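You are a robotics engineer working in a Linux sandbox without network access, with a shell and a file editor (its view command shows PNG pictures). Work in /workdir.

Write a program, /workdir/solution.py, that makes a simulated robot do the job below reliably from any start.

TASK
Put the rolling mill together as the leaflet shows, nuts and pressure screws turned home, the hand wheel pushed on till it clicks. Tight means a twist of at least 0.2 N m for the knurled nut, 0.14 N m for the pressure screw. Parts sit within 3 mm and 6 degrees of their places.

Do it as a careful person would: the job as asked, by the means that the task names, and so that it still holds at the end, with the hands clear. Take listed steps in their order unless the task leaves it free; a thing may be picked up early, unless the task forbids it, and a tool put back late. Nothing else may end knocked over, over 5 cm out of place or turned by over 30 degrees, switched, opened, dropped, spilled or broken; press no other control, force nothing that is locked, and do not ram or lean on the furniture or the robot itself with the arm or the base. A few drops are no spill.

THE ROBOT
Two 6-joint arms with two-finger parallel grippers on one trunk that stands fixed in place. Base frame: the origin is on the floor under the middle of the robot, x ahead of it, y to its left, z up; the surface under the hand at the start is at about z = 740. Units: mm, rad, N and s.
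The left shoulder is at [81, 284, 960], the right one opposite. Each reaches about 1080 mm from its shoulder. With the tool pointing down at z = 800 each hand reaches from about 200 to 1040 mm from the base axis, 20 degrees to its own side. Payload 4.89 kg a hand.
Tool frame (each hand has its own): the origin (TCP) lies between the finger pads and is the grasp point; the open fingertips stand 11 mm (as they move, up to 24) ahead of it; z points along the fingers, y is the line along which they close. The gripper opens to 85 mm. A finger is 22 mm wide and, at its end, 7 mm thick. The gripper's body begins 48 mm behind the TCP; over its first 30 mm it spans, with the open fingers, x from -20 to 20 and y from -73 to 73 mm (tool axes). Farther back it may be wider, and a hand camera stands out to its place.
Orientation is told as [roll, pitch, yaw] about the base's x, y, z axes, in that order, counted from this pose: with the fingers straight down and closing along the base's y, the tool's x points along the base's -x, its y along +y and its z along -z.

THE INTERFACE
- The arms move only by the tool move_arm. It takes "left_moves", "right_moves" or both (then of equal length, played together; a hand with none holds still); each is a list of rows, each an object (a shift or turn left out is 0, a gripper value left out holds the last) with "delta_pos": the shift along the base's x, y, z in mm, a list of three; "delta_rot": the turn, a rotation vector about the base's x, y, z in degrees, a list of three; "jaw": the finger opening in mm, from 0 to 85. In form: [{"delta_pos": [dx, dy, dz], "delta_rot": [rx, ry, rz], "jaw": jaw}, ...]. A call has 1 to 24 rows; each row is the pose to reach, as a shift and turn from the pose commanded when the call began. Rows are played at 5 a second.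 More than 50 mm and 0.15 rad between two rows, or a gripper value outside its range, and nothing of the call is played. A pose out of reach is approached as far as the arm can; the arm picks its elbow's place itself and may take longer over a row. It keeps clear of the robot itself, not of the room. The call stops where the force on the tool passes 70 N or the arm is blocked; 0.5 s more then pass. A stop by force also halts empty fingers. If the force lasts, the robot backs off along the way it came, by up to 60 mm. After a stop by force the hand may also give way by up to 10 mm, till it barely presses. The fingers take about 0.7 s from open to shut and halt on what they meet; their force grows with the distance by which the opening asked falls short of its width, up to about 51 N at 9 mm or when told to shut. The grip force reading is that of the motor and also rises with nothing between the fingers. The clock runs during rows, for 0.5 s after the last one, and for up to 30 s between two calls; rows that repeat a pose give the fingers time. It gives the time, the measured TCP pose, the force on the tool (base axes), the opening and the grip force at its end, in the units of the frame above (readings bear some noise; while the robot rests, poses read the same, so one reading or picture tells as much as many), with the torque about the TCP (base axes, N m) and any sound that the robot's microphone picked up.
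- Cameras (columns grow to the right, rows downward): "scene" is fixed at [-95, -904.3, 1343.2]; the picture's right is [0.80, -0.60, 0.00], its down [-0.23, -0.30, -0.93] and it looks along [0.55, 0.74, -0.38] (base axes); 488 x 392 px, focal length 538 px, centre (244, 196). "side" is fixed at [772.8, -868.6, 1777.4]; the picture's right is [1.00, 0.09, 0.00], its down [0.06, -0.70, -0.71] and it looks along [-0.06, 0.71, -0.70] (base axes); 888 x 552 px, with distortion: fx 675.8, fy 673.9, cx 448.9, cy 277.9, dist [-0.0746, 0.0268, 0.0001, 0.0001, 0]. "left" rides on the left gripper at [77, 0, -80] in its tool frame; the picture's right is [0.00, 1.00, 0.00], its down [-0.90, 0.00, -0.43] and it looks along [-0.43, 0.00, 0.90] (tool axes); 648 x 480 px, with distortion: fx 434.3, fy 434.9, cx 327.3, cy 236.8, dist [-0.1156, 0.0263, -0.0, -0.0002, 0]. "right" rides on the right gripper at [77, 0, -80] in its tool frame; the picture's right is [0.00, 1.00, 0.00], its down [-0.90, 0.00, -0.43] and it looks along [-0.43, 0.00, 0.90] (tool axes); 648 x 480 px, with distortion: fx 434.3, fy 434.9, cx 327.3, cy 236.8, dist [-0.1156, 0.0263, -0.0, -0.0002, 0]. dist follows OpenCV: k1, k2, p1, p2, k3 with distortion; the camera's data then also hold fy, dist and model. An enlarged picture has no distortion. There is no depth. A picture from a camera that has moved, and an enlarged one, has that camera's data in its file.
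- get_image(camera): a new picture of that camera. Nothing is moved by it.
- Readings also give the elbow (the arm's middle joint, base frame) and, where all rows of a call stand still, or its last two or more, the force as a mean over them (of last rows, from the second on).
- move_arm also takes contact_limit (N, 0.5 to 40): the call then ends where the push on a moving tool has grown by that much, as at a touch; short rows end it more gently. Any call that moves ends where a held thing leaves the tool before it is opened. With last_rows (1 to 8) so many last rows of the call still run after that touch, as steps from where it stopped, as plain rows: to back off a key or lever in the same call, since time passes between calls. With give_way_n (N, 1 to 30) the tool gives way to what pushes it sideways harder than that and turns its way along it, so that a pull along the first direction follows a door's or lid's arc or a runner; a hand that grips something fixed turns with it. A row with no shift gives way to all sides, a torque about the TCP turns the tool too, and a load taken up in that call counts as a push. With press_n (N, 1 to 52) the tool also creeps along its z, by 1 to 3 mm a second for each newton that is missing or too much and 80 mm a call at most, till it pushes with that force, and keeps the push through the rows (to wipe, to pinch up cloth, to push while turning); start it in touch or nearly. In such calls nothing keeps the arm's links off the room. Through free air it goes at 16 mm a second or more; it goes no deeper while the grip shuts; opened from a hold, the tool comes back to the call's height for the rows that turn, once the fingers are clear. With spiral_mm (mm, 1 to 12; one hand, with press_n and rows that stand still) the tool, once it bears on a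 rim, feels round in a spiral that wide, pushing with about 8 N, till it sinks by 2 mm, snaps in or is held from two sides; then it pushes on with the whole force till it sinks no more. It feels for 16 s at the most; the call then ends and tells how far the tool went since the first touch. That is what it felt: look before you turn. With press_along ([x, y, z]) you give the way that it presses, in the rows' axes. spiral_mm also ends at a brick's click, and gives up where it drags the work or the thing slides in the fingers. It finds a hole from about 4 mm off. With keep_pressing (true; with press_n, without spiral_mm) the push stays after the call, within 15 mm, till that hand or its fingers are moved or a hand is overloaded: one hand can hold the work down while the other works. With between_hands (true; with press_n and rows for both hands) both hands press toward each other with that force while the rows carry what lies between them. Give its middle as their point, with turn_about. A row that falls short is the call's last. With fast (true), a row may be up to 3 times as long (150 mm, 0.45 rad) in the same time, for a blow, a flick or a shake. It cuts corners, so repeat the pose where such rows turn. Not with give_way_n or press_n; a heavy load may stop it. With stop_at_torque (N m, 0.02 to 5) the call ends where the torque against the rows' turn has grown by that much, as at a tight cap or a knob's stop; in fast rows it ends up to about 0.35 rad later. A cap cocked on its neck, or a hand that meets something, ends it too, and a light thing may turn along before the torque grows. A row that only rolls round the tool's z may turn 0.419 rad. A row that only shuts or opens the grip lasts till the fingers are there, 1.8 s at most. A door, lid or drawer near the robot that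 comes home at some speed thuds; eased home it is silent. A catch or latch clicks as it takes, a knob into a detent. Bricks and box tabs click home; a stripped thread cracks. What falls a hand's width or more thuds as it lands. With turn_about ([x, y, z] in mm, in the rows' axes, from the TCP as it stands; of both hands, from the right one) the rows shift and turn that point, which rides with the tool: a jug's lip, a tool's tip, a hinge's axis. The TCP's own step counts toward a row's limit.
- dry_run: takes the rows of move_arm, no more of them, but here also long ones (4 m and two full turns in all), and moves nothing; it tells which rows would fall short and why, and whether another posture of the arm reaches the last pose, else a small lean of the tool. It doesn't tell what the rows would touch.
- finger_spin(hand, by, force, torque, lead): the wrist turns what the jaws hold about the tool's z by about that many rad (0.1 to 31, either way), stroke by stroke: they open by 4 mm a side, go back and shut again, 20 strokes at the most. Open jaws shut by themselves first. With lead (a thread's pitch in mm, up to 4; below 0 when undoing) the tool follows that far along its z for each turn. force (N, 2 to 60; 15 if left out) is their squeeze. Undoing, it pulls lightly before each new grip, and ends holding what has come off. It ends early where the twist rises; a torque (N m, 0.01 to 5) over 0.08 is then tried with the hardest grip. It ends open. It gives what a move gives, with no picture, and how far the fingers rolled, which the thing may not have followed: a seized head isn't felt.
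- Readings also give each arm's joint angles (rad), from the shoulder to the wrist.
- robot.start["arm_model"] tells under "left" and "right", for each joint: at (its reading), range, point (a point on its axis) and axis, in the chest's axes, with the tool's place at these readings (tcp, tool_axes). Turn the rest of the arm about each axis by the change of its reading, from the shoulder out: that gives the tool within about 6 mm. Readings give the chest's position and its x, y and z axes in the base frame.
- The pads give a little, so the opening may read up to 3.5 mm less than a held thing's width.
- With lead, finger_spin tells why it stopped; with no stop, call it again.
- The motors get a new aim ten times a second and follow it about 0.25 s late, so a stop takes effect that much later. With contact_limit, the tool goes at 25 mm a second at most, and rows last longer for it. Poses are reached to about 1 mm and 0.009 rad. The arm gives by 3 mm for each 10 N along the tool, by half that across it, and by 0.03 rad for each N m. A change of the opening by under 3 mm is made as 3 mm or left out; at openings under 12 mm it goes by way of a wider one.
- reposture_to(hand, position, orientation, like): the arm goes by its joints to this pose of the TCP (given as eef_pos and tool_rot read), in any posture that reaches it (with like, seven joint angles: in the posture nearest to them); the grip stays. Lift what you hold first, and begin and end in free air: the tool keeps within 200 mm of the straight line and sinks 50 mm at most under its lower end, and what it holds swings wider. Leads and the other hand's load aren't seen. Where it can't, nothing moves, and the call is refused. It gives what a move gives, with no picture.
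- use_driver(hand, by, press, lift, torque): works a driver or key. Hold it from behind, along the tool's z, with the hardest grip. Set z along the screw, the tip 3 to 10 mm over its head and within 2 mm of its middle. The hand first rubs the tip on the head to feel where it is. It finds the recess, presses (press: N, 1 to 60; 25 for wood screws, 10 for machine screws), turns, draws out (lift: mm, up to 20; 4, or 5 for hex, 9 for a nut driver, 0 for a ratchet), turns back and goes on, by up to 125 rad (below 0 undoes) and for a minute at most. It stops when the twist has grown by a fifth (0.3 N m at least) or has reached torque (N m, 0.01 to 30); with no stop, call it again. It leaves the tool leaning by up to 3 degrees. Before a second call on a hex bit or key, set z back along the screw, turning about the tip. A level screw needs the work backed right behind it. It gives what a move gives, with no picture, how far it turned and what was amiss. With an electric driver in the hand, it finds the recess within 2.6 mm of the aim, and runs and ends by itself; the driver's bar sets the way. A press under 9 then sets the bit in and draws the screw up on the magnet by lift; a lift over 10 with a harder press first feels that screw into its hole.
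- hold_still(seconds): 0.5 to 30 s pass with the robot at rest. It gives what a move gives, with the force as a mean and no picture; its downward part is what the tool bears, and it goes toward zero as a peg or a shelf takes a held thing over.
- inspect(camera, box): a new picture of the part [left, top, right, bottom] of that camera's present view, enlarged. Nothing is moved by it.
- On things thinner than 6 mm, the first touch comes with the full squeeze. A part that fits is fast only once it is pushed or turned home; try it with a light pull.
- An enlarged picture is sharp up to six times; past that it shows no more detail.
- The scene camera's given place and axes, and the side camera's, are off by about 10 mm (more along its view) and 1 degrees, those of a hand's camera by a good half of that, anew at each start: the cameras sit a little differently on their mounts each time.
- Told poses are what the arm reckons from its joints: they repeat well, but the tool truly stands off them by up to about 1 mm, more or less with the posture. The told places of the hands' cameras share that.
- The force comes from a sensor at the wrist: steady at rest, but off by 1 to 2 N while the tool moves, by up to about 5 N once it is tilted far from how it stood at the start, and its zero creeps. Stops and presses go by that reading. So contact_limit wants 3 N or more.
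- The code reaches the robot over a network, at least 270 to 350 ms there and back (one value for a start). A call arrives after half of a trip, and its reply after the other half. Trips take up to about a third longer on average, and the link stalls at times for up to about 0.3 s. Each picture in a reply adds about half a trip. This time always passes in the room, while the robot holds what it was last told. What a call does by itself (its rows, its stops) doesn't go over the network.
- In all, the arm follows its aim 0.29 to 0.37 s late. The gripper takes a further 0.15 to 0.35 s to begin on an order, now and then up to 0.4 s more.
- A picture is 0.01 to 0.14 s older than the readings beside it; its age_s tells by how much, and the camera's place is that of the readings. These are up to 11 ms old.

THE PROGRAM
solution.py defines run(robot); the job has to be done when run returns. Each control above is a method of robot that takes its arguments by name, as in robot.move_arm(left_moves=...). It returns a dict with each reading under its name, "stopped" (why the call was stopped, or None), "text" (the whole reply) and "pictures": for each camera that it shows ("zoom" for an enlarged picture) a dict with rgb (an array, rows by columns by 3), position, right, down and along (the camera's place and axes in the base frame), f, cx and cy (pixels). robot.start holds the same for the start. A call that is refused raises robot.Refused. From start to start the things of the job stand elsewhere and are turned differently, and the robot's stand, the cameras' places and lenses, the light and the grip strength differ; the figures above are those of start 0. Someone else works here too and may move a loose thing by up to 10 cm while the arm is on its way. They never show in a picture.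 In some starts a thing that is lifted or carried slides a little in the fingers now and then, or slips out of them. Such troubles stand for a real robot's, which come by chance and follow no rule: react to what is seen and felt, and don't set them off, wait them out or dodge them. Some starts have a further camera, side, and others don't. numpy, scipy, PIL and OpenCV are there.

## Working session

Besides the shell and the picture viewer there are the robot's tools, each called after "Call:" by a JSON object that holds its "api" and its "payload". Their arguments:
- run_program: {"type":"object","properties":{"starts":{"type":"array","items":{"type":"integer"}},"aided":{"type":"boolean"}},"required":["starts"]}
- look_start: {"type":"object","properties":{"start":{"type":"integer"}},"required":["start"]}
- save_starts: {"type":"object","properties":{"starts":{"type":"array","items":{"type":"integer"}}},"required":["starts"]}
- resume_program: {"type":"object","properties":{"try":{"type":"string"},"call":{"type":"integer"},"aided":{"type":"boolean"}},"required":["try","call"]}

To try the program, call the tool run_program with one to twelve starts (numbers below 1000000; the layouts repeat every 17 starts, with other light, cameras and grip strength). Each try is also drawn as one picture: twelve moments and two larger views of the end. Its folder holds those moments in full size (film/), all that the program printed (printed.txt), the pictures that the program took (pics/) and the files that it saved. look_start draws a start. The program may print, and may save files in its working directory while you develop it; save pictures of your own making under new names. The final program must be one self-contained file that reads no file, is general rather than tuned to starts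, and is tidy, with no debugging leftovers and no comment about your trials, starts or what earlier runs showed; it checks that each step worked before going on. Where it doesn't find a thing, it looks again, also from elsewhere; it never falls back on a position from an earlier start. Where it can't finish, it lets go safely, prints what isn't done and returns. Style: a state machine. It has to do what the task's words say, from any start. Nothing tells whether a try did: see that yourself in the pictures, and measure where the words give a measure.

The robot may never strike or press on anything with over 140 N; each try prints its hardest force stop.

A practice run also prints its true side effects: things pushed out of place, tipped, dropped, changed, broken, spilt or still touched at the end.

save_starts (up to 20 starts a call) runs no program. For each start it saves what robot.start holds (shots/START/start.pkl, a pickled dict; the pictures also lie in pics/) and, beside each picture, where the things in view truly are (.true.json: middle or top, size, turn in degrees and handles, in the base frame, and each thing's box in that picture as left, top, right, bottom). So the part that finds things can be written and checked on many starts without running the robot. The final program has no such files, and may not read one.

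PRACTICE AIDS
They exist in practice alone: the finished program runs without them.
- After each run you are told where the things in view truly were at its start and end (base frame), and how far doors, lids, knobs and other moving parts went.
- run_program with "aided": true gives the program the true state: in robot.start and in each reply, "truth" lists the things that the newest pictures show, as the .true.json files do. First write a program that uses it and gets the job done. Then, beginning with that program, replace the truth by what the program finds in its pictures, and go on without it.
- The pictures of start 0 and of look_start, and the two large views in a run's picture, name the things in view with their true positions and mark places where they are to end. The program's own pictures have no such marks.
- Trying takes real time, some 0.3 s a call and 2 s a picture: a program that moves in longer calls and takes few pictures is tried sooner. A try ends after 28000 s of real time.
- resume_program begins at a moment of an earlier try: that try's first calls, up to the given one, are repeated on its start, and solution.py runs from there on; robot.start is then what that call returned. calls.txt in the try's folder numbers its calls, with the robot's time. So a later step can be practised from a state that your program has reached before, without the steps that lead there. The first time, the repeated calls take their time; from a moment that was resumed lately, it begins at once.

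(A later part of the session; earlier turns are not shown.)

```bash
cd /workdir && cat src/b_parts.py && cat build.py && cat t11.py t7.py
```

```text
# ---------------------------------------------------------------- the gripper


def fingertip(opening):
    """How far the fingertips stand ahead of the TCP."""
    return np.sqrt(57.15 ** 2 - (opening / 2 - 5.5) ** 2) - 32.5


def pad_shape():
    """The pad of the finger on +y, with its inner face at y = 0 and its tip at z = 0."""
    arc = [(5 * np.cos(angle) - 5, 5 * np.sin(angle) + 6) for angle in np.linspace(0, np.pi / 2, 7)]
    outline = [(-37.5, -11)] + [(z, -x) for z, x in arc[::-1]] + arc + [(-37.5, 11)]
    return Shape([Prism(outline, 0, 6.55, 1)], [np.array([[(11, 1.55, -37.5), (11, 1.55, -5), X, X]])],
                 [box(-7.5, 7.5, 6.55, 12.5, -47.5, -7)], 0.7)


@functools.cache
def hand_shape(opening, camera=True):
    """The gripper in the tool's frame."""
    inner, tip = opening / 2, fingertip(opening)
    swing = np.radians(29) - np.arcsin((inner - 5.5) / 57.15)
    solids = [box(-15, 15, -24, 24, -70, -50), box(-15, 15, -42, 42, -100, -66), cylinder(39, -150, -94, count=12),
              box(-53, -28, -18, 18, -118, -80)]
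    if camera:
        solids += [box(60, 99, -15, 15, -118, -80), box(35, 62, -7, 7, -128, -98)]
    for side in (1, -1):
        knuckle = (side * (30.6 + 32 * np.cos(swing)), 32 * np.sin(swing) - 83.5)
        pivot, heel = (side * (inner + 7.7), tip - 44.5), (side * (inner + 25.7), tip - 51)
        solids += [bar((side * 13.2, -77.5), pivot, 6, 19.5), bar((side * 30.6, -83.5), knuckle, 8, 13.6),
                   bar(knuckle, heel, 6, 13.6), bar(pivot, heel, 6, 9),
                   box(-7.5, 7.5, side * (inner + 6), side * (inner + 13), tip - 45, tip - 7),
                   box(-11, 11, side * inner, side * (inner + 7), tip - 37.5, tip)]
    return Shape(solids, spacing=3)


PAD = pad_shape()

# ---------------------------------------------------------------- the parts

GREEN, BLUE, RED, GOLD, GLARE, DARK, GREY = range(7)


@dataclass(eq=False)
class Grip:
    """A pose of the tool in a part's frame. Only a `firm` grip will do to fit the part."""
    tool: np.ndarray
    width: float
    cost: float
    firm: bool


def pinches(point, across, width, toward, tilts, depths=(4,), cost=0.0, firm=True):
    """Grips that close along `across`, with the fingertips `depths` beyond a point and tilted about that line."""
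    grips = []
    for tilt, depth, flip in itertools.product(tilts, depths, (1, -1)):
        tool = np.eye(4)
        tool[:3, 1], tool[:3, 2] = flip * across, twist(np.r_[0, 0, 0, tilt * across])[:3, :3] @ toward
        tool[:3, 0] = np.cross(tool[:3, 1], tool[:3, 2])
        tool[:3, 3] = point + tool[:3, 2] * (depth - fingertip(width))
        grips.append(Grip(tool, width, cost + min(abs(tilt), 60) / 10 + 0.4 * (depths[0] - depth), firm))
    return grips


def turns(axis, step):
    return [twist(np.r_[0, 0, 0, angle * axis]) for angle in range(0, 360, step)]


@dataclass(eq=False)
class Kind:
    """What a sort of thing looks like, how it can lie and be held, and which turns leave it the same.

    downs: the directions in its own frame that can point down when it lies on the table.
    spin: the axis about which it looks the same at any angle.
    stand: its pose over the table when it stands in its holder.
    contents: for a holder, the parts that come in it, and where.
    rivals: turns that change it, but leave most of its edges where they were.
    pushes: poses of the fingertips just short of where they can push it into its seat.
    """
    name: str
    shape: Shape
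    colours: tuple
    downs: list = field(default_factory=lambda: [-Z])
    twins: list = field(default_factory=lambda: turns(Z, 180))
    spin: np.ndarray = None
    grips: list = ()
    stand: np.ndarray = None
    contents: list = ()
    rivals: list = ()
    pushes: list = ()

    def __post_init__(self):
        distinct = {}
        for grip in sorted(self.grips, key=lambda grip: grip.cost):
            distinct.setdefault(min(tuple(np.round(twin @ grip.tool, 2).flat) for twin in self.twins), grip)
        self.grips = list(distinct.values())
        top = np.array([0, 0, self.shape.high[2] + 3])
        self.pushes = self.pushes or pinches(top, Y, 13, -Z, (0,), (0,)) + pinches(top + 3 * Z, Y, 13, -Z, (20, -20), (0,))
        self.rests = []
        for down in self.downs:
            rest = np.eye(4)
            rest[:3, :3] = Rotation.align_vectors([-Z], [down])[0].as_matrix()
            middle = apply(rest, self.shape.centre)
            self.rests.append(shifted(rest, (-middle[0], -middle[1], -apply(rest, self.shape.corners)[:, 2].min())))


SLIGHT = (0, 5, -5, 10, -10, 15, -15, 20, -20, 30, -30, 40, -40)
AROUND = range(-165, 181, 15)
FLIPS = [pose(), pose(yaw=180), pose(roll=180), pose(pitch=180)]


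def flips(height):
    return [pose(z=height / 2) @ flip @ pose(z=-height / 2) for flip in FLIPS]


def frame_shape():
    solids = [box(-79, 79, -75.8, 107.7, 0, 12.6), box(-29, 29, 68.4, 72.4, 12.6, 23.5),
              box(-29, 29, 99.3, 103.3, 12.6, 23.5)]
    bolts = []
    for a in (1, -1):
        solids += [box(-18.25, 18.25, a * 41.35, a * 62.65, 12.6, 41.7), box(a * 29, a * 33, 68.4, 103.3, 12.6, 23.5),
                   box(a * 52.7, a * 70.9, -16.9, 16.9, 12.6, 55.3), box(a * 57.5, a * 66.5, -10.7, 10.7, 55.3, 71.6)]
        for b in (1, -1):
            stud = (a * 35, b * 52)
            solids += [box(a * 18.25, a * 46.65, b * 41.35, b * 62.65, 12.6, 136.7),
                       cylinder(4, 136.7, 160.3, stud, count=12), cylinder(3, 160.3, 161.3, stud, count=12)]
            bolts.append(cylinder(9, 12.6, 20.2, (a * 67, b * 62), count=8))
    return Shape(solids, plain=bolts)


def bearing(name, height, groove_above, groove_below, pinch_height):
    xs = -9.45 * np.cos(np.linspace(0, np.pi, 9))
    groove = np.sqrt(np.maximum(9.45 ** 2 - xs ** 2, 0))
    top, bottom = height - groove_above * groove, groove_below * groove
    solids = [Prism([(bottom[i], xs[i]), (top[i], xs[i]), (top[i + 1], xs[i + 1]), (bottom[i + 1], xs[i + 1])],
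                    -15, 15, 1) for i in range(8)]
    for a in (1, -1):
        solids += [box(a * 9.45, a * 17.5, -11.55, 11.55, 0, height),
                   box(a * 9.45, a * 22.5, 11.55, 15, 0, height), box(a * 9.45, a * 22.5, -15, -11.55, 0, height)]
    middle = np.array([0, 0, height / 2])
    grips = pinches(pinch_height * Z, Y, 30, -Z, SLIGHT, (5, 3))
    grips += pinches(middle, Y, 30, -Z, AROUND, (6, 2), 3, False)
    for side in (1, -1):
        grips += pinches(middle + 9 * side * Y, X, 45, -side * Y, range(-75, 76, 15), (8, 3), 5, False)
    same_ends = groove_above == groove_below
    return Kind(name, Shape(solids, spacing=1.2), (GOLD, GLARE), [-Z, Y, X] + [Z] * (not same_ends),
                flips(height) if same_ends else turns(Z, 180), grips=grips)


def roller(name, shaft_end, tip_end):
    sections = [(20, -36, 36), (9, shaft_end, 77), (21.3, 77, 91)] + [(6, tip_end, shaft_end)] * (tip_end < shaft_end)
    shape = Shape([cylinder(*section, axis=1) for section in sections], spacing=1.5)
    grips = pinches(4 * Y, X, 40, -Z, (0, 8, -8, 16, -16, 24, -24), (8,))
    return Kind(name, shape, (GREY, GLARE, DARK), twins=turns(Y, 10), spin=Y, grips=grips, stand=pose(z=27))


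def plate():
    holes = [mark(circle(radius, (x, 0), 16), level, facing) for x, radius in ((-35, 4.75), (0, 5.5), (35, 4.75))
             for level, facing in ((12, 1), (0, -1))]
    grips = pinches(7 * Z, Y, 24, -Z, SLIGHT, (4.5, 3, 1, -1))
    grips += pinches(7 * Z, Y, 24, -Z, (40, -40, 45, -45, 50, -50), (-3, -5), 4, False)
    grips += pinches(6 * Z, Z, 12, -Y, (0, 20, -20), (6,), 4, False)
    return Kind("bridge plate", Shape([box(-48, 48, -12, 12, 0, 12)], holes, spacing=1.2), (BLUE,), [-Z, Y],
                flips(12), grips=grips)


def nut():
    shape = Shape([cylinder(12.4, 4.5, 14), cylinder(11.7, 14, 14.8), cylinder(8.1, 0, 4.5)],
                  [mark(circle(4.35), 14.8), mark(circle(4.35), 0, -1)], spacing=1)
    grips = pinches(9 * Z, Y, 24.8, -Z, (0,), (5.5,))
    grips += pinches(9 * Z, Y, 24.8, -Z, [*SLIGHT[3:], *AROUND], (5, 2.5, 0), 12, False)
    return Kind("knurled nut", shape, (GOLD, GLARE), [-Z, Z, X], turns(Z, 15), Z, grips)


def screw():
    lobes = [cylinder(5.5, 41.4, 51.2, centre, count=12) for centre in circle(12.3, count=10)]
    shape = Shape([cylinder(5, 0, 41.4, count=16), cylinder(13, 41.4, 51.2, count=10), *lobes], spacing=1.2)
    grips = pinches(46.5 * Z, Y, 34, -Z, (0,), (7,))
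    grips += pinches(46.5 * Z, Y, 34, -Z, AROUND, (5, 2), 12, False)
    return Kind("pressure screw", shape, (DARK, GREY), [Z, (1, 0, -0.31)], turns(Z, 36), grips=grips, stand=pose())


def feed_table():
    shape = Shape([box(-24, 24, -25.3, 25.3, 22.5, 25.3), box(-24, 24, 25.3, 28, 22.5, 32.3),
                   box(-24, 24, -28, -25.3, 22.5, 32.3), box(-12, 12, -17, 17, 0, 22.5)], spacing=1.2)
    grips = [grip for x in (0, 9, -9, 15, -15, 19, -19)
             for grip in pinches((x, 0, 27), Y, 56, -Z, (*SLIGHT, 8, -8, 12, -12), (9,), (x / 12) ** 2)]
    grips += pinches(25 * Z, Y, 56, -Z, AROUND, (6,), 4, False) + pinches(24 * Z, X, 48, -Z, AROUND, (8,), 5, False)
    return Kind("feed table", shape, (GREY, GLARE), [-Z, Z, (0, 1, -0.49), (1, 0, -0.53)], grips=grips)


def guard():
    shape = Shape([box(-27.8, 27.8, 9.9, 12.4, 0, 118), box(-25.3, 25.3, -12.4, 9.9, 115.5, 118),
                   box(-27.8, -25.3, -12.4, 9.9, 0, 118), box(25.3, 27.8, -12.4, 9.9, 0, 118)], spacing=1.5)
    grips = pinches((0, 2, 102), X, 55.6, -Z, (*SLIGHT, 50, -50, 60, -60), (8,))
    grips += pinches((0, 0, 102), Y, 24.8, -Z, AROUND, (8,), 6, False)
    grips += pinches((0, 0, 75), X, 55.6, -Z, AROUND, (6,), 4, False)
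    return Kind("gear guard", shape, (GOLD, GLARE), [-Z, Y, -Y, X, -X, Z], [pose()], grips=grips,
                rivals=flips(118)[1:])


def wheel():
    outer, bevel, inner = (circle(radius, count=36) for radius in (47, 45, 39))
    solids = [cylinder(13, -5, 14, axis=1)]
    for i, j in zip(range(-1, 35), range(36)):
        solids += [Prism([inner[i], bevel[i], bevel[j], inner[j]], -7, 7, 1),
                   Prism([bevel[i], outer[i], outer[j], bevel[j]], -5, 5, 1)]
    bore = [mark(circle(6.25), 14, 1, 1), mark(circle(6.25), -5, -1, 1)]
    grips = pinches(43 * Z, Y, 14, -Z, (0,), (14, 6))
    pushes = [Grip(pose(y=-15, roll=-90 - tilt) @ pose(0, 6, 5 - fingertip(13), yaw=yaw), 13, 0, False)
              for tilt in (45, 35, 55) for yaw in (-90, 90)]
    return Kind("hand wheel", Shape(solids, bore, spacing=1.5), (RED,), [-Y, Y], turns(Y, 10), Y, grips, pose(z=52.2),
                pushes=pushes)


FRAME = Kind("frame", frame_shape(), (BLUE,), twins=[pose()])
SADDLE = bearing("saddle bearing", 20, True, False, 10)
DOUBLE = bearing("double bearing", 40.5, True, True, 28)
ARCH = bearing("arch bearing", 32, False, True, 26)
LONG_ROLLER = roller("long roller", -82, -99)
SHORT_ROLLER = roller("short roller", -70, -70)
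PLATE, NUT, SCREW, FEED_TABLE, GUARD, WHEEL = plate(), nut(), screw(), feed_table(), guard(), wheel()
PARTS = [SADDLE, DOUBLE, ARCH, LONG_ROLLER, SHORT_ROLLER, PLATE, NUT, SCREW, FEED_TABLE, GUARD, WHEEL]

RIBS = [box(x + a * 19, x + a * 23, -30, 30, 7, 12) for x in (43, -43) for a in (1, -1)]
HOLDERS = [
    Kind("roller cradle", Shape([box(-74.5, 74.5, -49.7, 49.7, 0, 7), *RIBS]), (GOLD, GREY, GLARE, DARK), twins=[pose()],
         contents=[(LONG_ROLLER, pose(-43, 0, 27)), (SHORT_ROLLER, pose(43, 0, 27))]),
    Kind("wheel stand", Shape([box(-45, 45, -30, 30, 0, 5), box(-40, 40, 8, 18, 5, 29), box(-40, 40, -18, -8, 5, 29)]),
         (GOLD, RED), twins=[pose()], contents=[(WHEEL, pose(z=52.2))]),
    Kind("screw block", Shape([box(-18, 18, -55, 55, 0, 20)]), (GOLD, DARK, GREY),
         contents=[(SCREW, pose(y=36)), (SCREW, pose(y=-36))]),
]

LEAFLET = Kind("leaflet", Shape([Prism([(0, 0), (263, 154), (0, 195)], -212, 212, 1)], spacing=8),
               (BLUE, RED, GOLD, GLARE, DARK, GREY), twins=[pose()])

# What stands round the bench, in the frame's coordinates: table top, two walls and a wide berth round the window sill.
GREEN_TOP = Shape([box(x, x + 106, y, y + 112, -1, 0) for x in range(-228, 408, 106) for y in range(-596, 524, 112)],
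                  spacing=500)
TABLE = Shape([box(-250, 445, -1500, 550, -60, 0)], spacing=100)
ROOM = Shape([box(-1200, 600, 548, 700, -60, 1200), box(443, 600, -1500, 700, -60, 1200),
              box(-1200, -375, 445, 560, 240, 310)], spacing=100)
# The robot's own stand, in the base frame.
STAND = Shape([box(-200, 180, -600, 600, 0, 800)], spacing=100)

# ---------------------------------------------------------------- the leaflet

Thread = namedtuple("Thread", "lead length torque")


@dataclass(eq=False)
class Step:
    """One part and its seat in the frame's coordinates.

    way: the direction in which it goes in; entry: how far before the seat it can first touch the mill;
    rim: how far before the seat it has to find its guide; slack: how far it may slide home by itself.
    """
    kind: Kind
    seat: np.ndarray
    entry: float
    rim: float
    slack: float = 0.0
    thread: Thread = None
    way: np.ndarray = field(default_factory=lambda: -Z)

    @property
    def clicks(self):
        return self.kind is WHEEL

    @property
    def guided(self):
        """So near to its seat the part has surely found its guide."""
        if self.thread:
            return (self.thread.length + self.rim) / 2
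        return self.rim / 2 if self.clicks else self.slack + 3

    def leaving(self, tool):
        """The pose to which the open hand draws back from the seat."""
        return raised(tool, self.entry + 10) if self.way[2] else tool @ pose(z=-50)


def leaflet():
    sides = (52, -52)
    return [
        *(Step(SADDLE, pose(0, y, 42), 120, 95, 14) for y in sides),
        Step(LONG_ROLLER, pose(z=62), 120, 20),
        *(Step(DOUBLE, pose(0, y, 62), 100, 75, 2) for y in sides),
        Step(SHORT_ROLLER, pose(z=102.6), 80, 20),
        *(Step(ARCH, pose(0, y, 102.8), 59, 35, 3) for y in sides),
        *(Step(PLATE, pose(0, y, 137), 25, 25) for y in sides),
        *(Step(NUT, pose(x, y, 149), 13, 13, thread=Thread(1.25, 9.4, 0.3)) for x in (35, -35) for y in sides),
        *(Step(SCREW, pose(0, y, 134.5), 30, 15, thread=Thread(1.25, 7.7, 0.21)) for y in sides),
        *(Step(FEED_TABLE, pose(x, 0, 56), 110, 16) for x in (62, -62)),
        Step(GUARD, pose(0, 85.8, 14), 175, 10),
        Step(WHEEL, pose(0, -96, 62), 18, 18, way=Y),
    ]
import glob,sys,pickle,base64,zlib,re
s=''.join(open(f).read() for f in sorted(glob.glob('/workdir/src/*.py')))
if 'final' in sys.argv: s=re.sub(r'(?m)^ *note\(.*\n','',s)
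else: s+=open('/workdir/devhook.py').read()
for a in sys.argv[1:]:
    if a.endswith('.py'): s+='\n'+open(a).read()
    elif a.endswith('.pkl'):
        s+='\nRESUME = '+repr(base64.b64encode(zlib.compress(open(a,'rb').read())).decode())+'\n'; print('resume at call',pickle.load(open(a,'rb'))['calls'])
    elif '=' in a: s+='\n'+a+'\n'
open('/workdir/solution.py','w').write(s)
compile(s,'solution.py','exec'); print(len(s.splitlines()),'lines')
# kinematic dry run of the whole state machine: t11.py layout[:seed] ...
import dev,time,sys
from dev import *
from t7 import world
from types import SimpleNamespace as NS
G=Job.advance.__globals__
class Fake:
    Refused=KeyError
    def __init__(s,start): s.start=start; s.rows=0
    def reply(s,h,T,w):
        a=h.joints(T)
        if a is None: raise Trouble('UNREACHABLE')
        return {'stopped':None,'text':'heard: snap rose to the torque',h.side+'_eef_pos':T[:3,3],h.side+'_tool_rot':Rotation.from_matrix((T@pose(pitch=-180))[:3,:3]).as_euler('xyz'),h.side+'_joint angles':np.insert(a,2,0),h.side+'_grip_width':w,h.side+'_gripper_force':0}
    def move_arm(s,**k):
        h=s.job.hands['left_moves' not in k]; rows=k[h.side+'_moves']; w=rows[0].get('jaw',h.opening); s.rows+=len(rows); last=h.aim
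        for r in rows:
            T=moved(h.aim,np.r_[r['delta_pos'],r['delta_rot']]); d=difference(last,T); last=T
            assert np.linalg.norm(d[:3])<50 and np.linalg.norm(d[3:])<8.59,d
        if w==0: w=s.job.plan.grip.width
        return s.reply(h,T,w)
    def finger_spin(s,hand,**k):
        h=s.job.hand; return s.reply(h,s.job.seating.tool,h.opening)
class FHold:
    lasts=True
    def __init__(s,hand,shape,places): s.shape,s.place,s.width=shape,inverse(hand.tool)@places[0]@twist(rng.normal(size=6)*.3),hand.opening
    def follow(s,p): return 0
G['Hold']=FHold; G['note']=lambda *a:None
Hand.look=lambda h:NS(tool=h.tool)
Crew.sighting=lambda s,p:NS(locate=lambda k,pl,but=None:Thing(k,pl))
Crew.frame_in=lambda s,p,x:s.bench.frame.place
Crew.refresh=lambda s,p,k,u=True:[]
def find(s,step,hand):
    p=next(s.examine(step.kind,s.bench.frame.place@step.seat,hand),None)
    if p is None: out.append('NOVIEW')
    return 9 if step.thread and not job.tight else 0
Crew.find_in_seat=find
_ex=Bench.explore
def ex(s,*a):
    t=time.time(); r=_ex(s,*a); out.append(f'X{"" if r else "FAIL"}{len(job.done)}:{time.time()-t:.0f}s'); return r
Bench.explore=ex
_fg=Job.forget
Job.search=lambda s:(s.bench.things.append(s.plan.thing) if s.plan and s.plan.thing not in s.bench.things else 0,s.choose)[1]
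G['print']=lambda *a:out.append(f'[{len(job.done)} {str(a[0])[:60]}]')
for arg in sys.argv[1:]:
    s,seed=(list(map(int,arg.split(':')))+[0])[:2]; rng=np.random.default_rng(seed); out=[]; t0=time.time()
    b=world(s); r=Fake(pickle.load(open(f'shots/{s}/start.pkl','rb'))); job=r.job=Job(r); b.hands=job.hands; job.bench=b; job.crew=Crew(job.hands,b)
    free=[t for t in b.things if t.loose and t.kind.stand is None]
    for t in free[-1:]+(list(rng.choice(free,4)) if seed else []):   # the unseen nut, and things moved by someone
        old=t.place
        for k in range(200):
            t.place=(b.frame.place@pose(rng.uniform(-220,200),rng.uniform(-200,300)) if t is free[-1] else shifted(old,np.r_[rng.uniform(-70,70,2),0])@pose(yaw=rng.uniform(-30,30)))
            c=apply(inverse(b.frame.place),t.centre)
            if b.room_round(t.kind.shape,t.place,[t])>15 and c[0]>-225 and c[1]<500: break
        else: t.place=old
    job.run(job.survey)
    print(arg,' '.join(out),r.rows,'rows',round(time.time()-t0),'s',flush=True)
from dev import *
import time
class R: pass
def world(s):
    r=R(); r.start=pickle.load(open(f'shots/{s}/start.pkl','rb'))
    H=[Hand(r,x) for x in ('left','right')]; F=trueframe(s); b=Bench(F,H); L=pickle.load(open('leaflets.pkl','rb'))[s]; b.leaflet.place=F@pose(L[0],L[1],yaw=L[2])
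    for t in truth(s):
        k,T=truepose(t)
        if 'roller' not in k.name: T[2,3]=740; b.things.append(Thing(k,T))
    for k,T in zip(HOLDERS,(pose(50,-284),pose(-123,-384),pose(104.5,240))):
        b.things.append(Thing(k,F@T,False)); b.things+=[Thing(c,F@T@q) for c,q in k.contents]
    b.things.append(Thing(NUT,F@pose(-200,-200)))
    for h in H: h.angles=h.joints(h.parking)
    return b
def tilt(T): return round(angle_between(T[:3,2],-Z))
if __name__=='__main__':
  for s in map(int,sys.argv[1:]):
    b=world(s); out=[]; t00=time.time()
    for step in leaflet():
        for k in range(4):
            things=[t for t in b.things if t.loose and t.kind is step.kind]
            if not things: b.things.append(Thing(step.kind,b.frame.place@step.seat,False)); out.append('(none)'); break
            t0=time.time(); P_=Planner(b,step); pl=P_.plan(things); dt=time.time()-t0
            if pl is None: out.append(f'FAIL {step.kind.name} {[t.centre.round() for t in things]}'); things[0].place=b.frame.place@step.seat; things[0].loose=False; break
            txt=f'{step.kind.name[:4]}:{pl.hand.side[0]}{tilt(pl.pick.tool)}'+(f'S{pl.pick.skew}' if pl.pick.skew else '')+('' if pl.grip.firm else 'nf')
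            if pl.goal is not None: pl.thing.place=pl.goal; out.append(txt+f'>RELAY{pl.goal[:2,3].round()}({dt:.0f}s)'); continue
            se=P_.seating_for(pl.hand,pl.grip)
            (tilt(pl.pick.tool)+tilt(se.tool)>0 or dt>3) and out.append(txt+f'/{tilt(se.tool)}'+(f'd{se.drop:.0f}' if se.drop else '')+(f'({dt:.0f}s)' if dt>3 else ''))
            pl.thing.place=b.frame.place@step.seat; pl.thing.loose=False
            if step.thread and not P_.turning(): out.append('TURNFAIL')
            if step.clicks: q=P_.push(pl.thing); out.append('push'+(q[0].side[0]+str(tilt(q[1].tool)) if q else 'FAIL'))
            break
    print(s,' '.join(out),round(time.time()-t00),flush=True)
```

```bash
cd /workdir && cat src/a_geometry.py && cat src/c_vision.py && cat dev.py show.py ed.py
```

```text
import contextlib
import copy
import functools
import itertools
import re
from collections import Counter, namedtuple
from dataclasses import dataclass, field

import cv2
import numpy as np
from scipy.optimize import least_squares
from scipy.spatial import ConvexHull
from scipy.spatial.transform import Rotation

# ---------------------------------------------------------------- geometry

X, Y, Z = np.eye(3)
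FAR = 30.0


def pose(x=0.0, y=0.0, z=0.0, roll=0.0, pitch=0.0, yaw=0.0):
    """4x4 transform from a position in mm and angles in degrees."""
    result = np.eye(4)
    result[:3, :3] = Rotation.from_euler("xyz", [roll, pitch, yaw], degrees=True).as_matrix()
    result[:3, 3] = x, y, z
    return result


def twist(step):
    """4x4 transform from a shift in mm and a rotation vector in degrees."""
    result = np.eye(4)
    result[:3, :3] = cv2.Rodrigues(np.radians(np.array(step[3:], float)))[0]
    result[:3, 3] = step[:3]
    return result


def inverse(transform):
    return np.linalg.inv(transform)


def apply(transform, points):
    return np.asarray(points, float) @ transform[:3, :3].T + transform[:3, 3]


def shifted(transform, shift):
    result = transform.copy()
    result[:3, 3] += shift
    return result


def raised(transform, height):
    return shifted(transform, (0, 0, height))


def difference(start, end):
    """Shift and rotation vector (degrees), in base axes, that lead from one pose to another."""
    turn = Rotation.from_matrix(end[:3, :3] @ start[:3, :3].T).as_rotvec(degrees=True)
    return np.concatenate([end[:3, 3] - start[:3, 3], turn])


def moved(transform, step):
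    """The pose after a shift and a turn about its own origin, both in base axes."""
    result = shifted(transform, step[:3])
    result[:3, :3] = twist(step)[:3, :3] @ transform[:3, :3]
    return result


def unit(vectors):
    return vectors / np.maximum(np.linalg.norm(vectors, axis=-1, keepdims=True), 1e-9)


def heading(transform):
    return float(np.degrees(np.arctan2(transform[1, 0], transform[0, 0])))


def angle_between(first, second):
    return float(np.degrees(np.arccos(np.clip(np.dot(first, second), -1, 1))))


class Prism:
    """A convex, counter-clockwise outline drawn out along a coordinate axis."""

    def __init__(self, outline, low, high, axis=2):
        outline = np.asarray(outline, float)
        count = len(outline)
        bottom, top = (np.roll(np.c_[outline, np.full(count, level)], axis + 1, 1) for level in (low, high))
        up = np.tile(np.eye(3)[axis], (count, 1))
        sides = unit(np.cross(np.roll(bottom, -1, 0) - bottom, up))
        self.normals = np.vstack([sides, up[0], -up[0]])
        self.offsets = np.r_[(sides * bottom).sum(1), high, -low]
        self.corners = np.vstack([bottom, top])
        self.edges = np.stack([np.vstack([bottom, top, bottom]),
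                               np.vstack([np.roll(bottom, -1, 0), np.roll(top, -1, 0), top]),
                               np.vstack([sides, sides, sides]),
                               np.vstack([-up, up, np.roll(sides, 1, 0)])], 1)

    def placed(self, transform):
        result = copy.copy(self)
        result.normals = self.normals @ transform[:3, :3].T
        result.offsets = self.offsets + result.normals @ transform[:3, 3]
        result.corners = apply(transform, self.corners)
        result.edges = self.edges @ transform[:3, :3].T
        result.edges[:, :2] += transform[:3, 3]
        return result


def box(x0, x1, y0, y1, z0, z1):
    x0, x1 = sorted((x0, x1))
    y0, y1 = sorted((y0, y1))
    return Prism([(x0, y0), (x1, y0), (x1, y1), (x0, y1)], z0, z1)


def circle(radius, centre=(0, 0), count=32):
    angles = np.arange(count) * 2 * np.pi / count
    return np.c_[np.cos(angles), np.sin(angles)] * radius + centre


def cylinder(radius, low, high, centre=(0, 0), axis=2, count=32):
    return Prism(circle(radius, centre, count), low, high, axis)


def bar(start, end, radius, half_width):
    """A link with round ends between two pivots in the y-z plane."""
    ends = np.vstack([circle(radius, start, 8), circle(radius, end, 8)])
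    return Prism(ends[ConvexHull(ends).vertices], -half_width, half_width, 0)


def mark(outline, level, facing=1, axis=2):
    """Edges of a closed line that lies on a flat face, such as the mouth of a hole."""
    starts = np.roll(np.c_[outline, np.full(len(outline), level)], axis + 1, 1)
    normals = np.tile(facing * np.eye(3)[axis], (len(outline), 1))
    return np.stack([starts, np.roll(starts, -1, 0), normals, normals], 1)


class Shape:
    """A rigid thing: a union of prisms, with points sampled along its edges.

    `plain` prisms hide what lies behind them but have no edges worth matching.
    """

    def __init__(self, prisms, marks=(), plain=(), spacing=2.0):
        self.prisms = prisms
        solids = list(prisms) + list(plain)
        self.normals = np.vstack([solid.normals for solid in solids])
        self.offsets = np.concatenate([solid.offsets for solid in solids])
        self.first = np.cumsum([0] + [len(solid.offsets) for solid in solids[:-1]])
        self.hulls = [solid.corners for solid in solids]
        self.corners = np.vstack(self.hulls)
        self.low, self.high = self.corners.min(0), self.corners.max(0)
        self.centre = (self.low + self.high) / 2
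        self.radius = np.linalg.norm(self.corners - self.centre, axis=1).max()
        self.edges = edges = np.vstack([solid.edges for solid in prisms] + list(marks))
        lengths = np.linalg.norm(edges[:, 1] - edges[:, 0], axis=1)
        counts = np.maximum(1, (lengths / spacing).astype(int))
        index = np.repeat(np.arange(len(edges)), counts)
        share = np.concatenate([(np.arange(count) + 0.5) / count for count in counts])
        start, end, one, other = edges[index].transpose(1, 0, 2)
        points = start + share[:, None] * (end - start)
        keep = np.ones(len(points), bool)
        for probe in (one + other, one - 0.5 * other, other - 0.5 * one):
            keep &= self.distance(points + 0.1 * probe) > 0
        self.index, self.share = index[keep], share[keep]
        self.points, self.tangents = points[keep], unit(end - start)[keep]
        self.one, self.other = one[keep], other[keep]
        bend = (self.one * self.other).sum(1)
        self.smooth = (bend > 0.85) & (bend < 0.99999)
        probes = np.vstack([self.corners, self.points])
        self.probes = probes[np.unique(np.round(probes / 3), axis=0, return_index=True)[1]]

    def core(self):
        """Some points spread through the inside."""
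        points = np.random.default_rng(0).uniform(self.low, self.high, (2000, 3))
        return points[self.distance(points) < -0.5][:120]

    def distance(self, points):
        """Signed distance to the surface; a lower bound outside."""
        return np.maximum.reduceat(points @ self.normals.T - self.offsets, self.first, 1).min(1)

    def nearest(self, points, radii=0.0):
        """The least distance to any of the points, or to balls round them; FAR at most."""
        radii = np.broadcast_to(radii, len(points))
        rough = np.maximum(self.low - points, points - self.high).max(1)
        near = rough - radii < FAR
        if not near.any():
            return FAR
        return min(FAR, (np.maximum(self.distance(points[near]), rough[near]) - radii[near]).min())

    def gap(self, place, other, other_place):
        """The distance between this shape and another one, each at its place; FAR at most."""
        into = inverse(other_place) @ place
        if np.linalg.norm(apply(into, self.centre) - other.centre) > self.radius + other.radius + FAR:
            return FAR
        return min(other.nearest(apply(into, self.probes)), self.nearest(apply(inverse(into), other.corners)))

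    def hides(self, points, eye):
        """Which of the points cannot be seen from the eye."""
        rays = points - eye
        share = np.clip(rays @ (self.centre - eye) / (rays ** 2).sum(1), 0, 1)
        hidden = np.linalg.norm(eye + share[:, None] * rays - self.centre, axis=1) < self.radius
        outside = points[hidden] @ self.normals.T - self.offsets
        slope = (eye @ self.normals.T - self.offsets) - outside
        slope[np.abs(slope) < 1e-9] = 1e-9
        crossing = -outside / slope
        enter = np.maximum.reduceat(np.where(slope < 0, crossing, 0.0), self.first, 1)
        leave = np.minimum.reduceat(np.where(slope > 0, crossing, 1.0), self.first, 1)
        hidden[hidden] = (np.maximum(enter, 0) < np.minimum(leave, 1)).any(1)
        return hidden

    def visible(self, eye):
        """Indices of the edge points that show from the eye."""
        sight = unit(eye - self.points)
        one, other = (self.one * sight).sum(1), (self.other * sight).sum(1)
        facing = np.where(self.smooth, one * other < 0, np.maximum(one, other) > 0.1)
        index = np.flatnonzero(facing)
        lifted = self.points[index] + 0.15 * (self.one[index] + self.other[index])
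        return index[~self.hides(lifted, eye)]
# ---------------------------------------------------------------- vision

EDGE_CONTRAST = 2.5
DIRECTIONS = 12


class Picture:
    """A picture with its lens, the pose of the tool that took it and the camera's mount on that tool."""

    def __init__(self, data, tool, mount, blockers=()):
        self.rgb = np.ascontiguousarray(data["rgb"], np.uint8)
        self.focal = np.array([data["f"], data.get("fy", data["f"])], np.float32)
        self.centre = np.array([data["cx"], data["cy"]], np.float32) - 0.5
        self.lens = np.array(data.get("dist", (0, 0)), np.float32)[:2]
        self.tool, self.mount = tool, mount
        self.blockers = list(blockers)

    @property
    def camera(self):
        return self.tool @ self.mount

    def slopes(self):
        """Gradients of the three colours, along the columns and along the rows."""
        tones = cv2.GaussianBlur(np.sqrt(self.rgb.astype(np.float32) + 12) * 20, (0, 0), 0.9)
        return [cv2.Sobel(tones, -1, dx, 1 - dx, scale=0.125) for dx in (1, 0)]

    def edge_maps(self):
        """For each of several directions, how clear an edge with that normal lies near each pixel."""
        gx, gy = self.slopes
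        xx, xy, yy = ((a * b).mean(2) for a, b in ((gx, gx), (gx, gy), (gy, gy)))
        maps = []
        for angle in np.arange(DIRECTIONS) * np.pi / DIRECTIONS:
            c, s = float(np.cos(angle)), float(np.sin(angle))
            across = c * c * xx + 2 * c * s * xy + s * s * yy
            clarity = np.maximum(across - 3 * (xx + yy - across), 0) / (across + (2 * EDGE_CONTRAST) ** 2)
            maps.append(cv2.GaussianBlur(cv2.dilate(clarity, np.ones((3, 3))), (0, 0), 1.0))
        return np.array(maps)

    def tints(self):
        """How much redder, bluer and lighter than the green of the bench top each pixel is."""
        tones = np.log(cv2.GaussianBlur(self.rgb.astype(np.float32), (0, 0), 1.2) + 6)
        tints = np.dstack([tones[..., 0] - tones[..., 1], tones[..., 2] - tones[..., 1], tones[..., 1]])
        green = np.array([-0.17, -0.13, 4.7])
        for width in (0.13, 0.08):
            near = np.hypot(*(tints[::4, ::4, :2] - green[:2]).transpose(2, 0, 1)) < width
            if near.sum() > 200:
                green = np.median(tints[::4, ::4][near], 0)
        return tints - green

    def paints(self):
        """The colour class of each pixel."""
        red, blue, light = self.tints.transpose(2, 0, 1)
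        return np.select([(np.hypot(red, blue) < 0.095) & (light > -0.9) & (light < 0.45), blue - 0.5 * red > 0.19,
                          (red > 0.7) & (blue > -0.4), blue < -0.11, light > 0.3, light < -0.45],
                         [GREEN, BLUE, RED, GOLD, GLARE, DARK], GREY)

    def bent(self, x, y, z):
        """Columns and rows of points whose coordinates in the camera's frame are given."""
        depth = np.maximum(z, 1.0)
        x, y = x / depth, y / depth
        square = np.minimum(x * x + y * y, 2.0)
        gain = 1 + square * (self.lens[0] + self.lens[1] * square)
        return x * gain * self.focal[0] + self.centre[0], y * gain * self.focal[1] + self.centre[1]

    def pixels(self, points):
        return np.stack(self.bent(*points.T), 1)

    def project(self, points):
        return self.pixels(apply(inverse(self.camera), np.atleast_2d(points)))

    def rays(self, pixels):
        """Directions, in base axes, in which the pixels look."""
        bent = flat = (np.atleast_2d(pixels) - self.centre) / self.focal
        for _ in range(8):
            square = (flat ** 2).sum(1, keepdims=True)
            flat = bent / (1 + self.lens[0] * square + self.lens[1] * square ** 2)
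        return unit(np.c_[flat, np.ones(len(flat))] @ self.camera[:3, :3].T)

    def on_level(self, pixels, level):
        """The points at a given height that the pixels show."""
        eye, rays = self.camera[:3, 3], self.rays(pixels)
        return eye + rays * (level - eye[2]) / np.minimum(rays[:, 2:], -0.05)

    def contains(self, pixels, margin=3):
        return ((pixels > margin) & (pixels < np.array(self.rgb.shape[1::-1]) - 1 - margin)).all(1)

    def silhouette(self, shape, place, margin=0):
        """The pixels that a shape covers, grown by a margin."""
        mask = np.zeros(self.rgb.shape[:2], np.uint8)
        seen = inverse(self.camera) @ place
        for corners in shape.hulls:
            points = apply(seen, corners)
            points = points[points[:, 2] > 10]
            if len(points) > 2:
                hull = cv2.convexHull(np.round(np.clip(self.pixels(points), -3000, 3000) * 4).astype(np.int32))
                cv2.fillConvexPoly(mask, hull, 1, shift=2)
        return grown(mask, margin)

    def facing_edges(self, shape, seen):
        """Edge points that a shape, posed in the camera's frame, shows: their indices and normals in the picture."""
        index = shape.visible(inverse(seen)[:3, 3])
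        points = apply(seen, shape.points[index])
        along = self.pixels(points + 0.5 * shape.tangents[index] @ seen[:3, :3].T) - self.pixels(points)
        keep = (points[:, 2] > 20) & (np.linalg.norm(along, axis=1) * points[:, 2] > 0.1 * self.focal[0])
        return index[keep], unit(along[keep])[:, ::-1] * (1, -1)

    def shows(self, points, blockers=()):
        """Which of the points, given in the camera's frame, lie in the picture and are not hidden."""
        keep = self.contains(self.pixels(points)) & (np.abs(points[:, :2]).max(1, initial=0) < 1.1 * points[:, 2])
        for other, place in [*self.blockers, *blockers]:
            into = inverse(place) @ self.camera
            keep[keep] = ~other.hides(apply(into, points[keep]), into[:3, 3])
        return keep

    def outline(self, shape, seen, blockers=()):
        """The edge points of a shape that show in the picture: indices, pixels and normals."""
        index, normals = self.facing_edges(shape, seen)
        points = apply(seen, shape.points[index])
        keep = self.shows(points, blockers)
        return index[keep], self.pixels(points[keep]), normals[keep]

    def edge_offsets(self, pixels, normals, reach):
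        """For each pixel, how far along its normal the likeliest edge lies, and how clear it is (0 to 1)."""
        steps = np.arange(-np.ceil(reach) - 1, np.ceil(reach) + 2)
        grid = (pixels[:, None] + steps[None, :, None] * normals[:, None]).astype(np.float32)
        gx, gy = (cv2.remap(slope, grid[..., 0], grid[..., 1], cv2.INTER_LINEAR) for slope in self.slopes)
        nx, ny = normals[:, 0, None, None], normals[:, 1, None, None]
        across = np.sqrt(((gx * nx + gy * ny) ** 2).mean(2))
        along = np.sqrt(((gy * nx - gx * ny) ** 2).mean(2))
        before, here, after = across[:, :-2], across[:, 1:-1], across[:, 2:]
        peak = (here >= before) & (here > after) & (here > 1.8 * along[:, 1:-1])
        offsets = steps[1:-1] + 0.5 * (after - before) / np.maximum(2 * here - before - after, 1e-6) * peak
        clarity = peak * here ** 2 / (here ** 2 + EDGE_CONTRAST ** 2)
        best = np.argmax(clarity * here ** 0.25 * np.exp(-1.5 * (offsets / reach) ** 2), 1)
        rows = np.arange(len(best))
        return offsets[rows, best], clarity[rows, best]


def grown(mask, margin):
    kernel = cv2.getStructuringElement(cv2.MORPH_ELLIPSE, (2 * abs(margin) + 1,) * 2)
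    return (cv2.dilate if margin > 0 else cv2.erode)(mask.astype(np.uint8), kernel) > 0


def fit_edges(sights, places, spread, reaches):
    """Adjust parameters till the edges of shapes lie on the edges in pictures.

    sights: (picture, shape, blockers) triples; places(x): each shape's pose in its camera's frame;
    spread: prior deviation of each parameter; reaches: search range in mm for each round.
    Returns the parameters, the share of each sight's edges that was found, and the covariance.
    """
    spread = np.asarray(spread, float)
    x = np.zeros(len(spread))
    normal, support = np.eye(len(x)), []
    for reach in reaches:
        seen = places(x)
        nudged = [places(x + 0.01 * row) for row in np.eye(len(x))]
        rows, gaps, weights, widths, support = [], [], [], [], []
        for k, (picture, shape, blockers) in enumerate(sights):
            index, pixels, normals = picture.outline(shape, seen[k], blockers)
            if len(index) < 8:
                support.append(0.0)
                continue
            points = shape.points[index]
            scale = picture.focal[0] / np.median(apply(seen[k], points)[:, 2])
            width = max(reach * scale, 1.5)
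            offsets, clarity = picture.edge_offsets(pixels, normals, width)
            slopes = [((picture.pixels(apply(place[k], points)) - pixels) * normals).sum(1) for place in nudged]
            rows.append(np.array(slopes).T * 100 * spread)
            gaps.append(offsets)
            weights.append(clarity / (1.0 + 0.5 * width) ** 2)
            widths.append(np.full(len(index), width))
            support.append(float(np.mean(clarity * (np.abs(offsets) < max(0.5 * scale, 1.2)))))
        if not rows:
            break
        rows, gaps, weights, widths = np.vstack(rows), *map(np.concatenate, (gaps, weights, widths))
        step = np.zeros(len(x))
        for tolerance in (1.0, 0.6, 0.4, 0.3):
            robust = weights / (1 + ((gaps - rows @ step) / (tolerance * widths)) ** 2) ** 2
            normal = rows.T @ (rows * robust[:, None]) + np.eye(len(x))
            step = np.linalg.solve(normal, rows.T @ (robust * gaps) - x / spread)
        x = x + step * spread
    return x, support, np.linalg.inv(normal) * np.outer(spread, spread)
import pickle,glob,os,sys
def load(*names):
    g={'note':print}
    for f in sorted(glob.glob('/workdir/src/*.py')):
        if not names or os.path.basename(f)[0] in names: exec(compile(open(f).read(),f,'exec'),g)
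    return g
globals().update(load(*os.environ.get('MODS','')))
from mont import mont
def campose(p):
    T=np.eye(4); R=np.c_[p['right'],p['down'],p['along']]; u,_,v=np.linalg.svd(R); T[:3,:3]=u@v; T[:3,3]=p['position']; return T
def toolpose(st,h):
    return pose(*st[h+'_eef_pos'],*np.degrees(st[h+'_tool_rot']))@np.diag([-1.,1,-1,1])
def told_mount(start,h):
    s=pickle.load(open(f'/workdir/shots/{start}/start.pkl','rb')); return inverse(toolpose(s,h))@campose(s['pictures'][h])
def P(run,name,mounts=None,start=0):
    d=pickle.load(open(glob.glob(f'/workdir/runs/{run}*/{name}.pkl')[0],'rb')); st=d['state']
    h='left' if np.linalg.norm(d['position']-st['left_eef_pos'])<130 else 'right'
    m=told_mount(start,h)
    p=Picture(d,campose(d)@inverse(m),m if mounts is None else mounts[h]); p.hand=h; p.width=st[h+'_grip_width']; p.name=name
    return p
def draw(pic,items,scale=1,im=None):
    if im is None: im=cv2.resize(pic.rgb[...,::-1],None,fx=scale,fy=scale,interpolation=cv2.INTER_CUBIC)
    for it in items:
        sh,seen=it[:2]
        i,px,n=pic.outline(sh,seen,it[2] if len(it)>2 else ())
        for q in px: cv2.circle(im,tuple(np.round(((q+.5)*scale-.5)*16).astype(int)),12,(255,0,255),-1,cv2.LINE_AA,4)
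    return im
def fitdims(build,dims,free,pics,places,spread,reaches,blockers=lambda k:()):
    """joint fit of poses and dimensions"""
    dims=dict(dims); spread=np.r_[spread,[2.0]*len(free)]; n=len(spread)-len(free); x=np.zeros(n)
    for reach in reaches:
        sh=build(**dims); seen=places(x); nud=[places(x+.01*r) for r in np.eye(n)]
        dP=[]
        for f in free:
            e=build(**{**dims,f:dims[f]+.01}).edges[sh.index]; dP.append(e[:,0]+sh.share[:,None]*(e[:,1]-e[:,0]))
        A=[];g=[];w=[];W=[];sup=[]
        for k,p in enumerate(pics):
            i,px,nm=p.outline(sh,seen[k],blockers(k)); pts=sh.points[i]
            if len(i)<5: sup.append(0); continue
            sc=p.focal[0]/np.median(apply(seen[k],pts)[:,2]); wd=max(reach*sc,1.5)
            o,c=p.edge_offsets(px,nm,wd)
            J=[((p.pixels(apply(q[k],pts))-px)*nm).sum(1) for q in nud]+[((p.pixels(apply(seen[k],q[i]))-px)*nm).sum(1) for q in dP]
            A.append(np.array(J).T*100*spread); g.append(o); w.append(c/(1+.5*wd)**2); W.append(np.full(len(i),wd)); sup.append(np.mean(c*(np.abs(o)<max(.5*sc,1.2))))
        A=np.vstack(A); g,w,W=map(np.concatenate,(g,w,W)); st=np.zeros(len(spread))
        for t in (1,.6,.4,.3):
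            r=w/(1+((g-A@st)/(t*W))**2)**2; N=A.T@(A*r[:,None])+np.eye(len(st)); st=np.linalg.solve(N,A.T@(r*g)-np.r_[x,np.zeros(len(free))]/spread)
        st*=spread; x=x+st[:n]
        for f,d in zip(free,st[n:]): dims[f]+=d
    sd=np.sqrt(np.diag(np.linalg.inv(N)))*spread
    print('support',np.round(sup,2)); print(', '.join(f'{f}={dims[f]:.2f}({s:.2f})' for f,s in zip(free,sd[n:])))
    return x,dims
np.set_printoptions(precision=2,suppress=True,linewidth=200)

def PP(f):
    d=pickle.load(open(f,'rb')); d['rgb']=cv2.imdecode(d['rgb'],1)
    tool=camera_pose(d)@inverse(d['told']); p=Picture(d,tool,d['mount'],[(hand_shape(round(max(d['opening'],0)),False),tool)]); p.side=d['side']; p.opening=d['opening']
    return p
from tr import truth
KINDS={k.name:k for k in PARTS}
def truepose(t):
    k=KINDS[t['name']]; yaw=t['yaw']+(90 if 'roller' not in t['name'] else 0)
    if 'short' in t['name']: yaw=0
    return k,pose(*t['centre'],yaw=yaw)@pose(*-k.shape.centre)
def trueframe(s):
    lr=[t for t in truth(s%17) if t['name']=='long roller'][0]['centre']; return pose(round((lr[0]-7)/50)*50,round((lr[1]+290)/50)*50,740)

class FakeRobot: pass
ALLK={k.name:k for k in [FRAME,LEAFLET,*HOLDERS,*PARTS]}
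def loadjob(f):
    d=pickle.load(open(f,'rb')); d=d.get('state',d)
    r=FakeRobot(); r.start={**pickle.load(open('/workdir/shots/0/start.pkl','rb')),**d['start']}
    job=Job(r)
    for h,(told,mount,aim) in zip(job.hands,d['mounts']): h.mount,h.aim,h.tool,h.angles=mount,aim,aim,h.joints(aim)
    th=[Thing(ALLK[n],p,l,s) for n,p,l,s in d['things']]
    job.bench=Bench(th[0].place,job.hands); job.bench.frame=th[0]; job.bench.things=th; job.crew=Crew(job.hands,job.bench); job.done={job.steps[s]:th[i] for s,i in d['done']}; job.held=d['held']; job.step=None if d['step'] is None else job.steps[d['step']]
    return job
def why(b,hand,angles,opening,load=None):
    tool=hand.chain(angles)[0]; c,r=(q[:-2] for q in hand.bulk(tuple(angles))); hs=hand_shape(round(opening))
    o={'arm-'+n:s.nearest(apply(inverse(p),c),r) for n,s,p in [('room',ROOM,b.frame.place),('table',TABLE,b.frame.place)]+[(t.kind.name,t.kind.shape,t.place) for t in b.things]}
    o['arm-stand']=STAND.nearest(c[24:],r[24:]); o['other']=b.room_from_other_arm(hand,angles)
    for nm,sh,pl in [('hand',hs,tool)]+([('load',load.shape,tool@load.place)] if load else []):
        o[nm+'-h']=b.height(sh,pl)
        for n,s,p in [('room',ROOM,b.frame.place),('stand',STAND,np.eye(4))]+[(t.kind.name,t.kind.shape,t.place) for t in b.things]: o[nm+'-'+n]=min(o.get(nm+'-'+n,99),sh.gap(pl,s,p))
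    k=min(o,key=o.get); return k,round(o[k],1)
# show.py RUN n n n ...   (append 'o' to overlay the map; 'z' to zoom on the centre)
from dev import *
import glob
run=glob.glob(f'runs/{sys.argv[1]}*')[0]; ims=[]; K={k.name:k for k in [FRAME,LEAFLET,*HOLDERS,*PARTS]}
for a in sys.argv[2:]:
    n=int(a.rstrip('oz')); f=f'{run}/p{n:03d}.pkl'; p=PP(f); st=pickle.load(open(f,'rb'))['state']; sc=2 if 'z' in a else 1
    items=[]
    if 'o' in a and st:
        sol=[(K[k].shape,T) for k,T,_,_ in st['things']]
        if st['held']: sol.append((K[st['held'][0]].shape,p.tool@st['held'][1]))
        items=[(s,inverse(p.camera)@T,[x for x in sol if x[1] is not T]) for s,T in sol]
    im=draw(p,items,sc)
    if sc==2: im=im[300:780,330:978]
    im=np.ascontiguousarray(im); cv2.putText(im,a,(5,20),0,.7,(0,255,255),2); ims.append(im)
mont(ims,2 if len(ims)<5 else 3,'view/a.png',1)
def sub(f,a,b):
    f='/workdir/src/'+f; s=open(f).read(); assert s.count(a)==1,(f,s.count(a),a); open(f,'w').write(s.replace(a,b))
```

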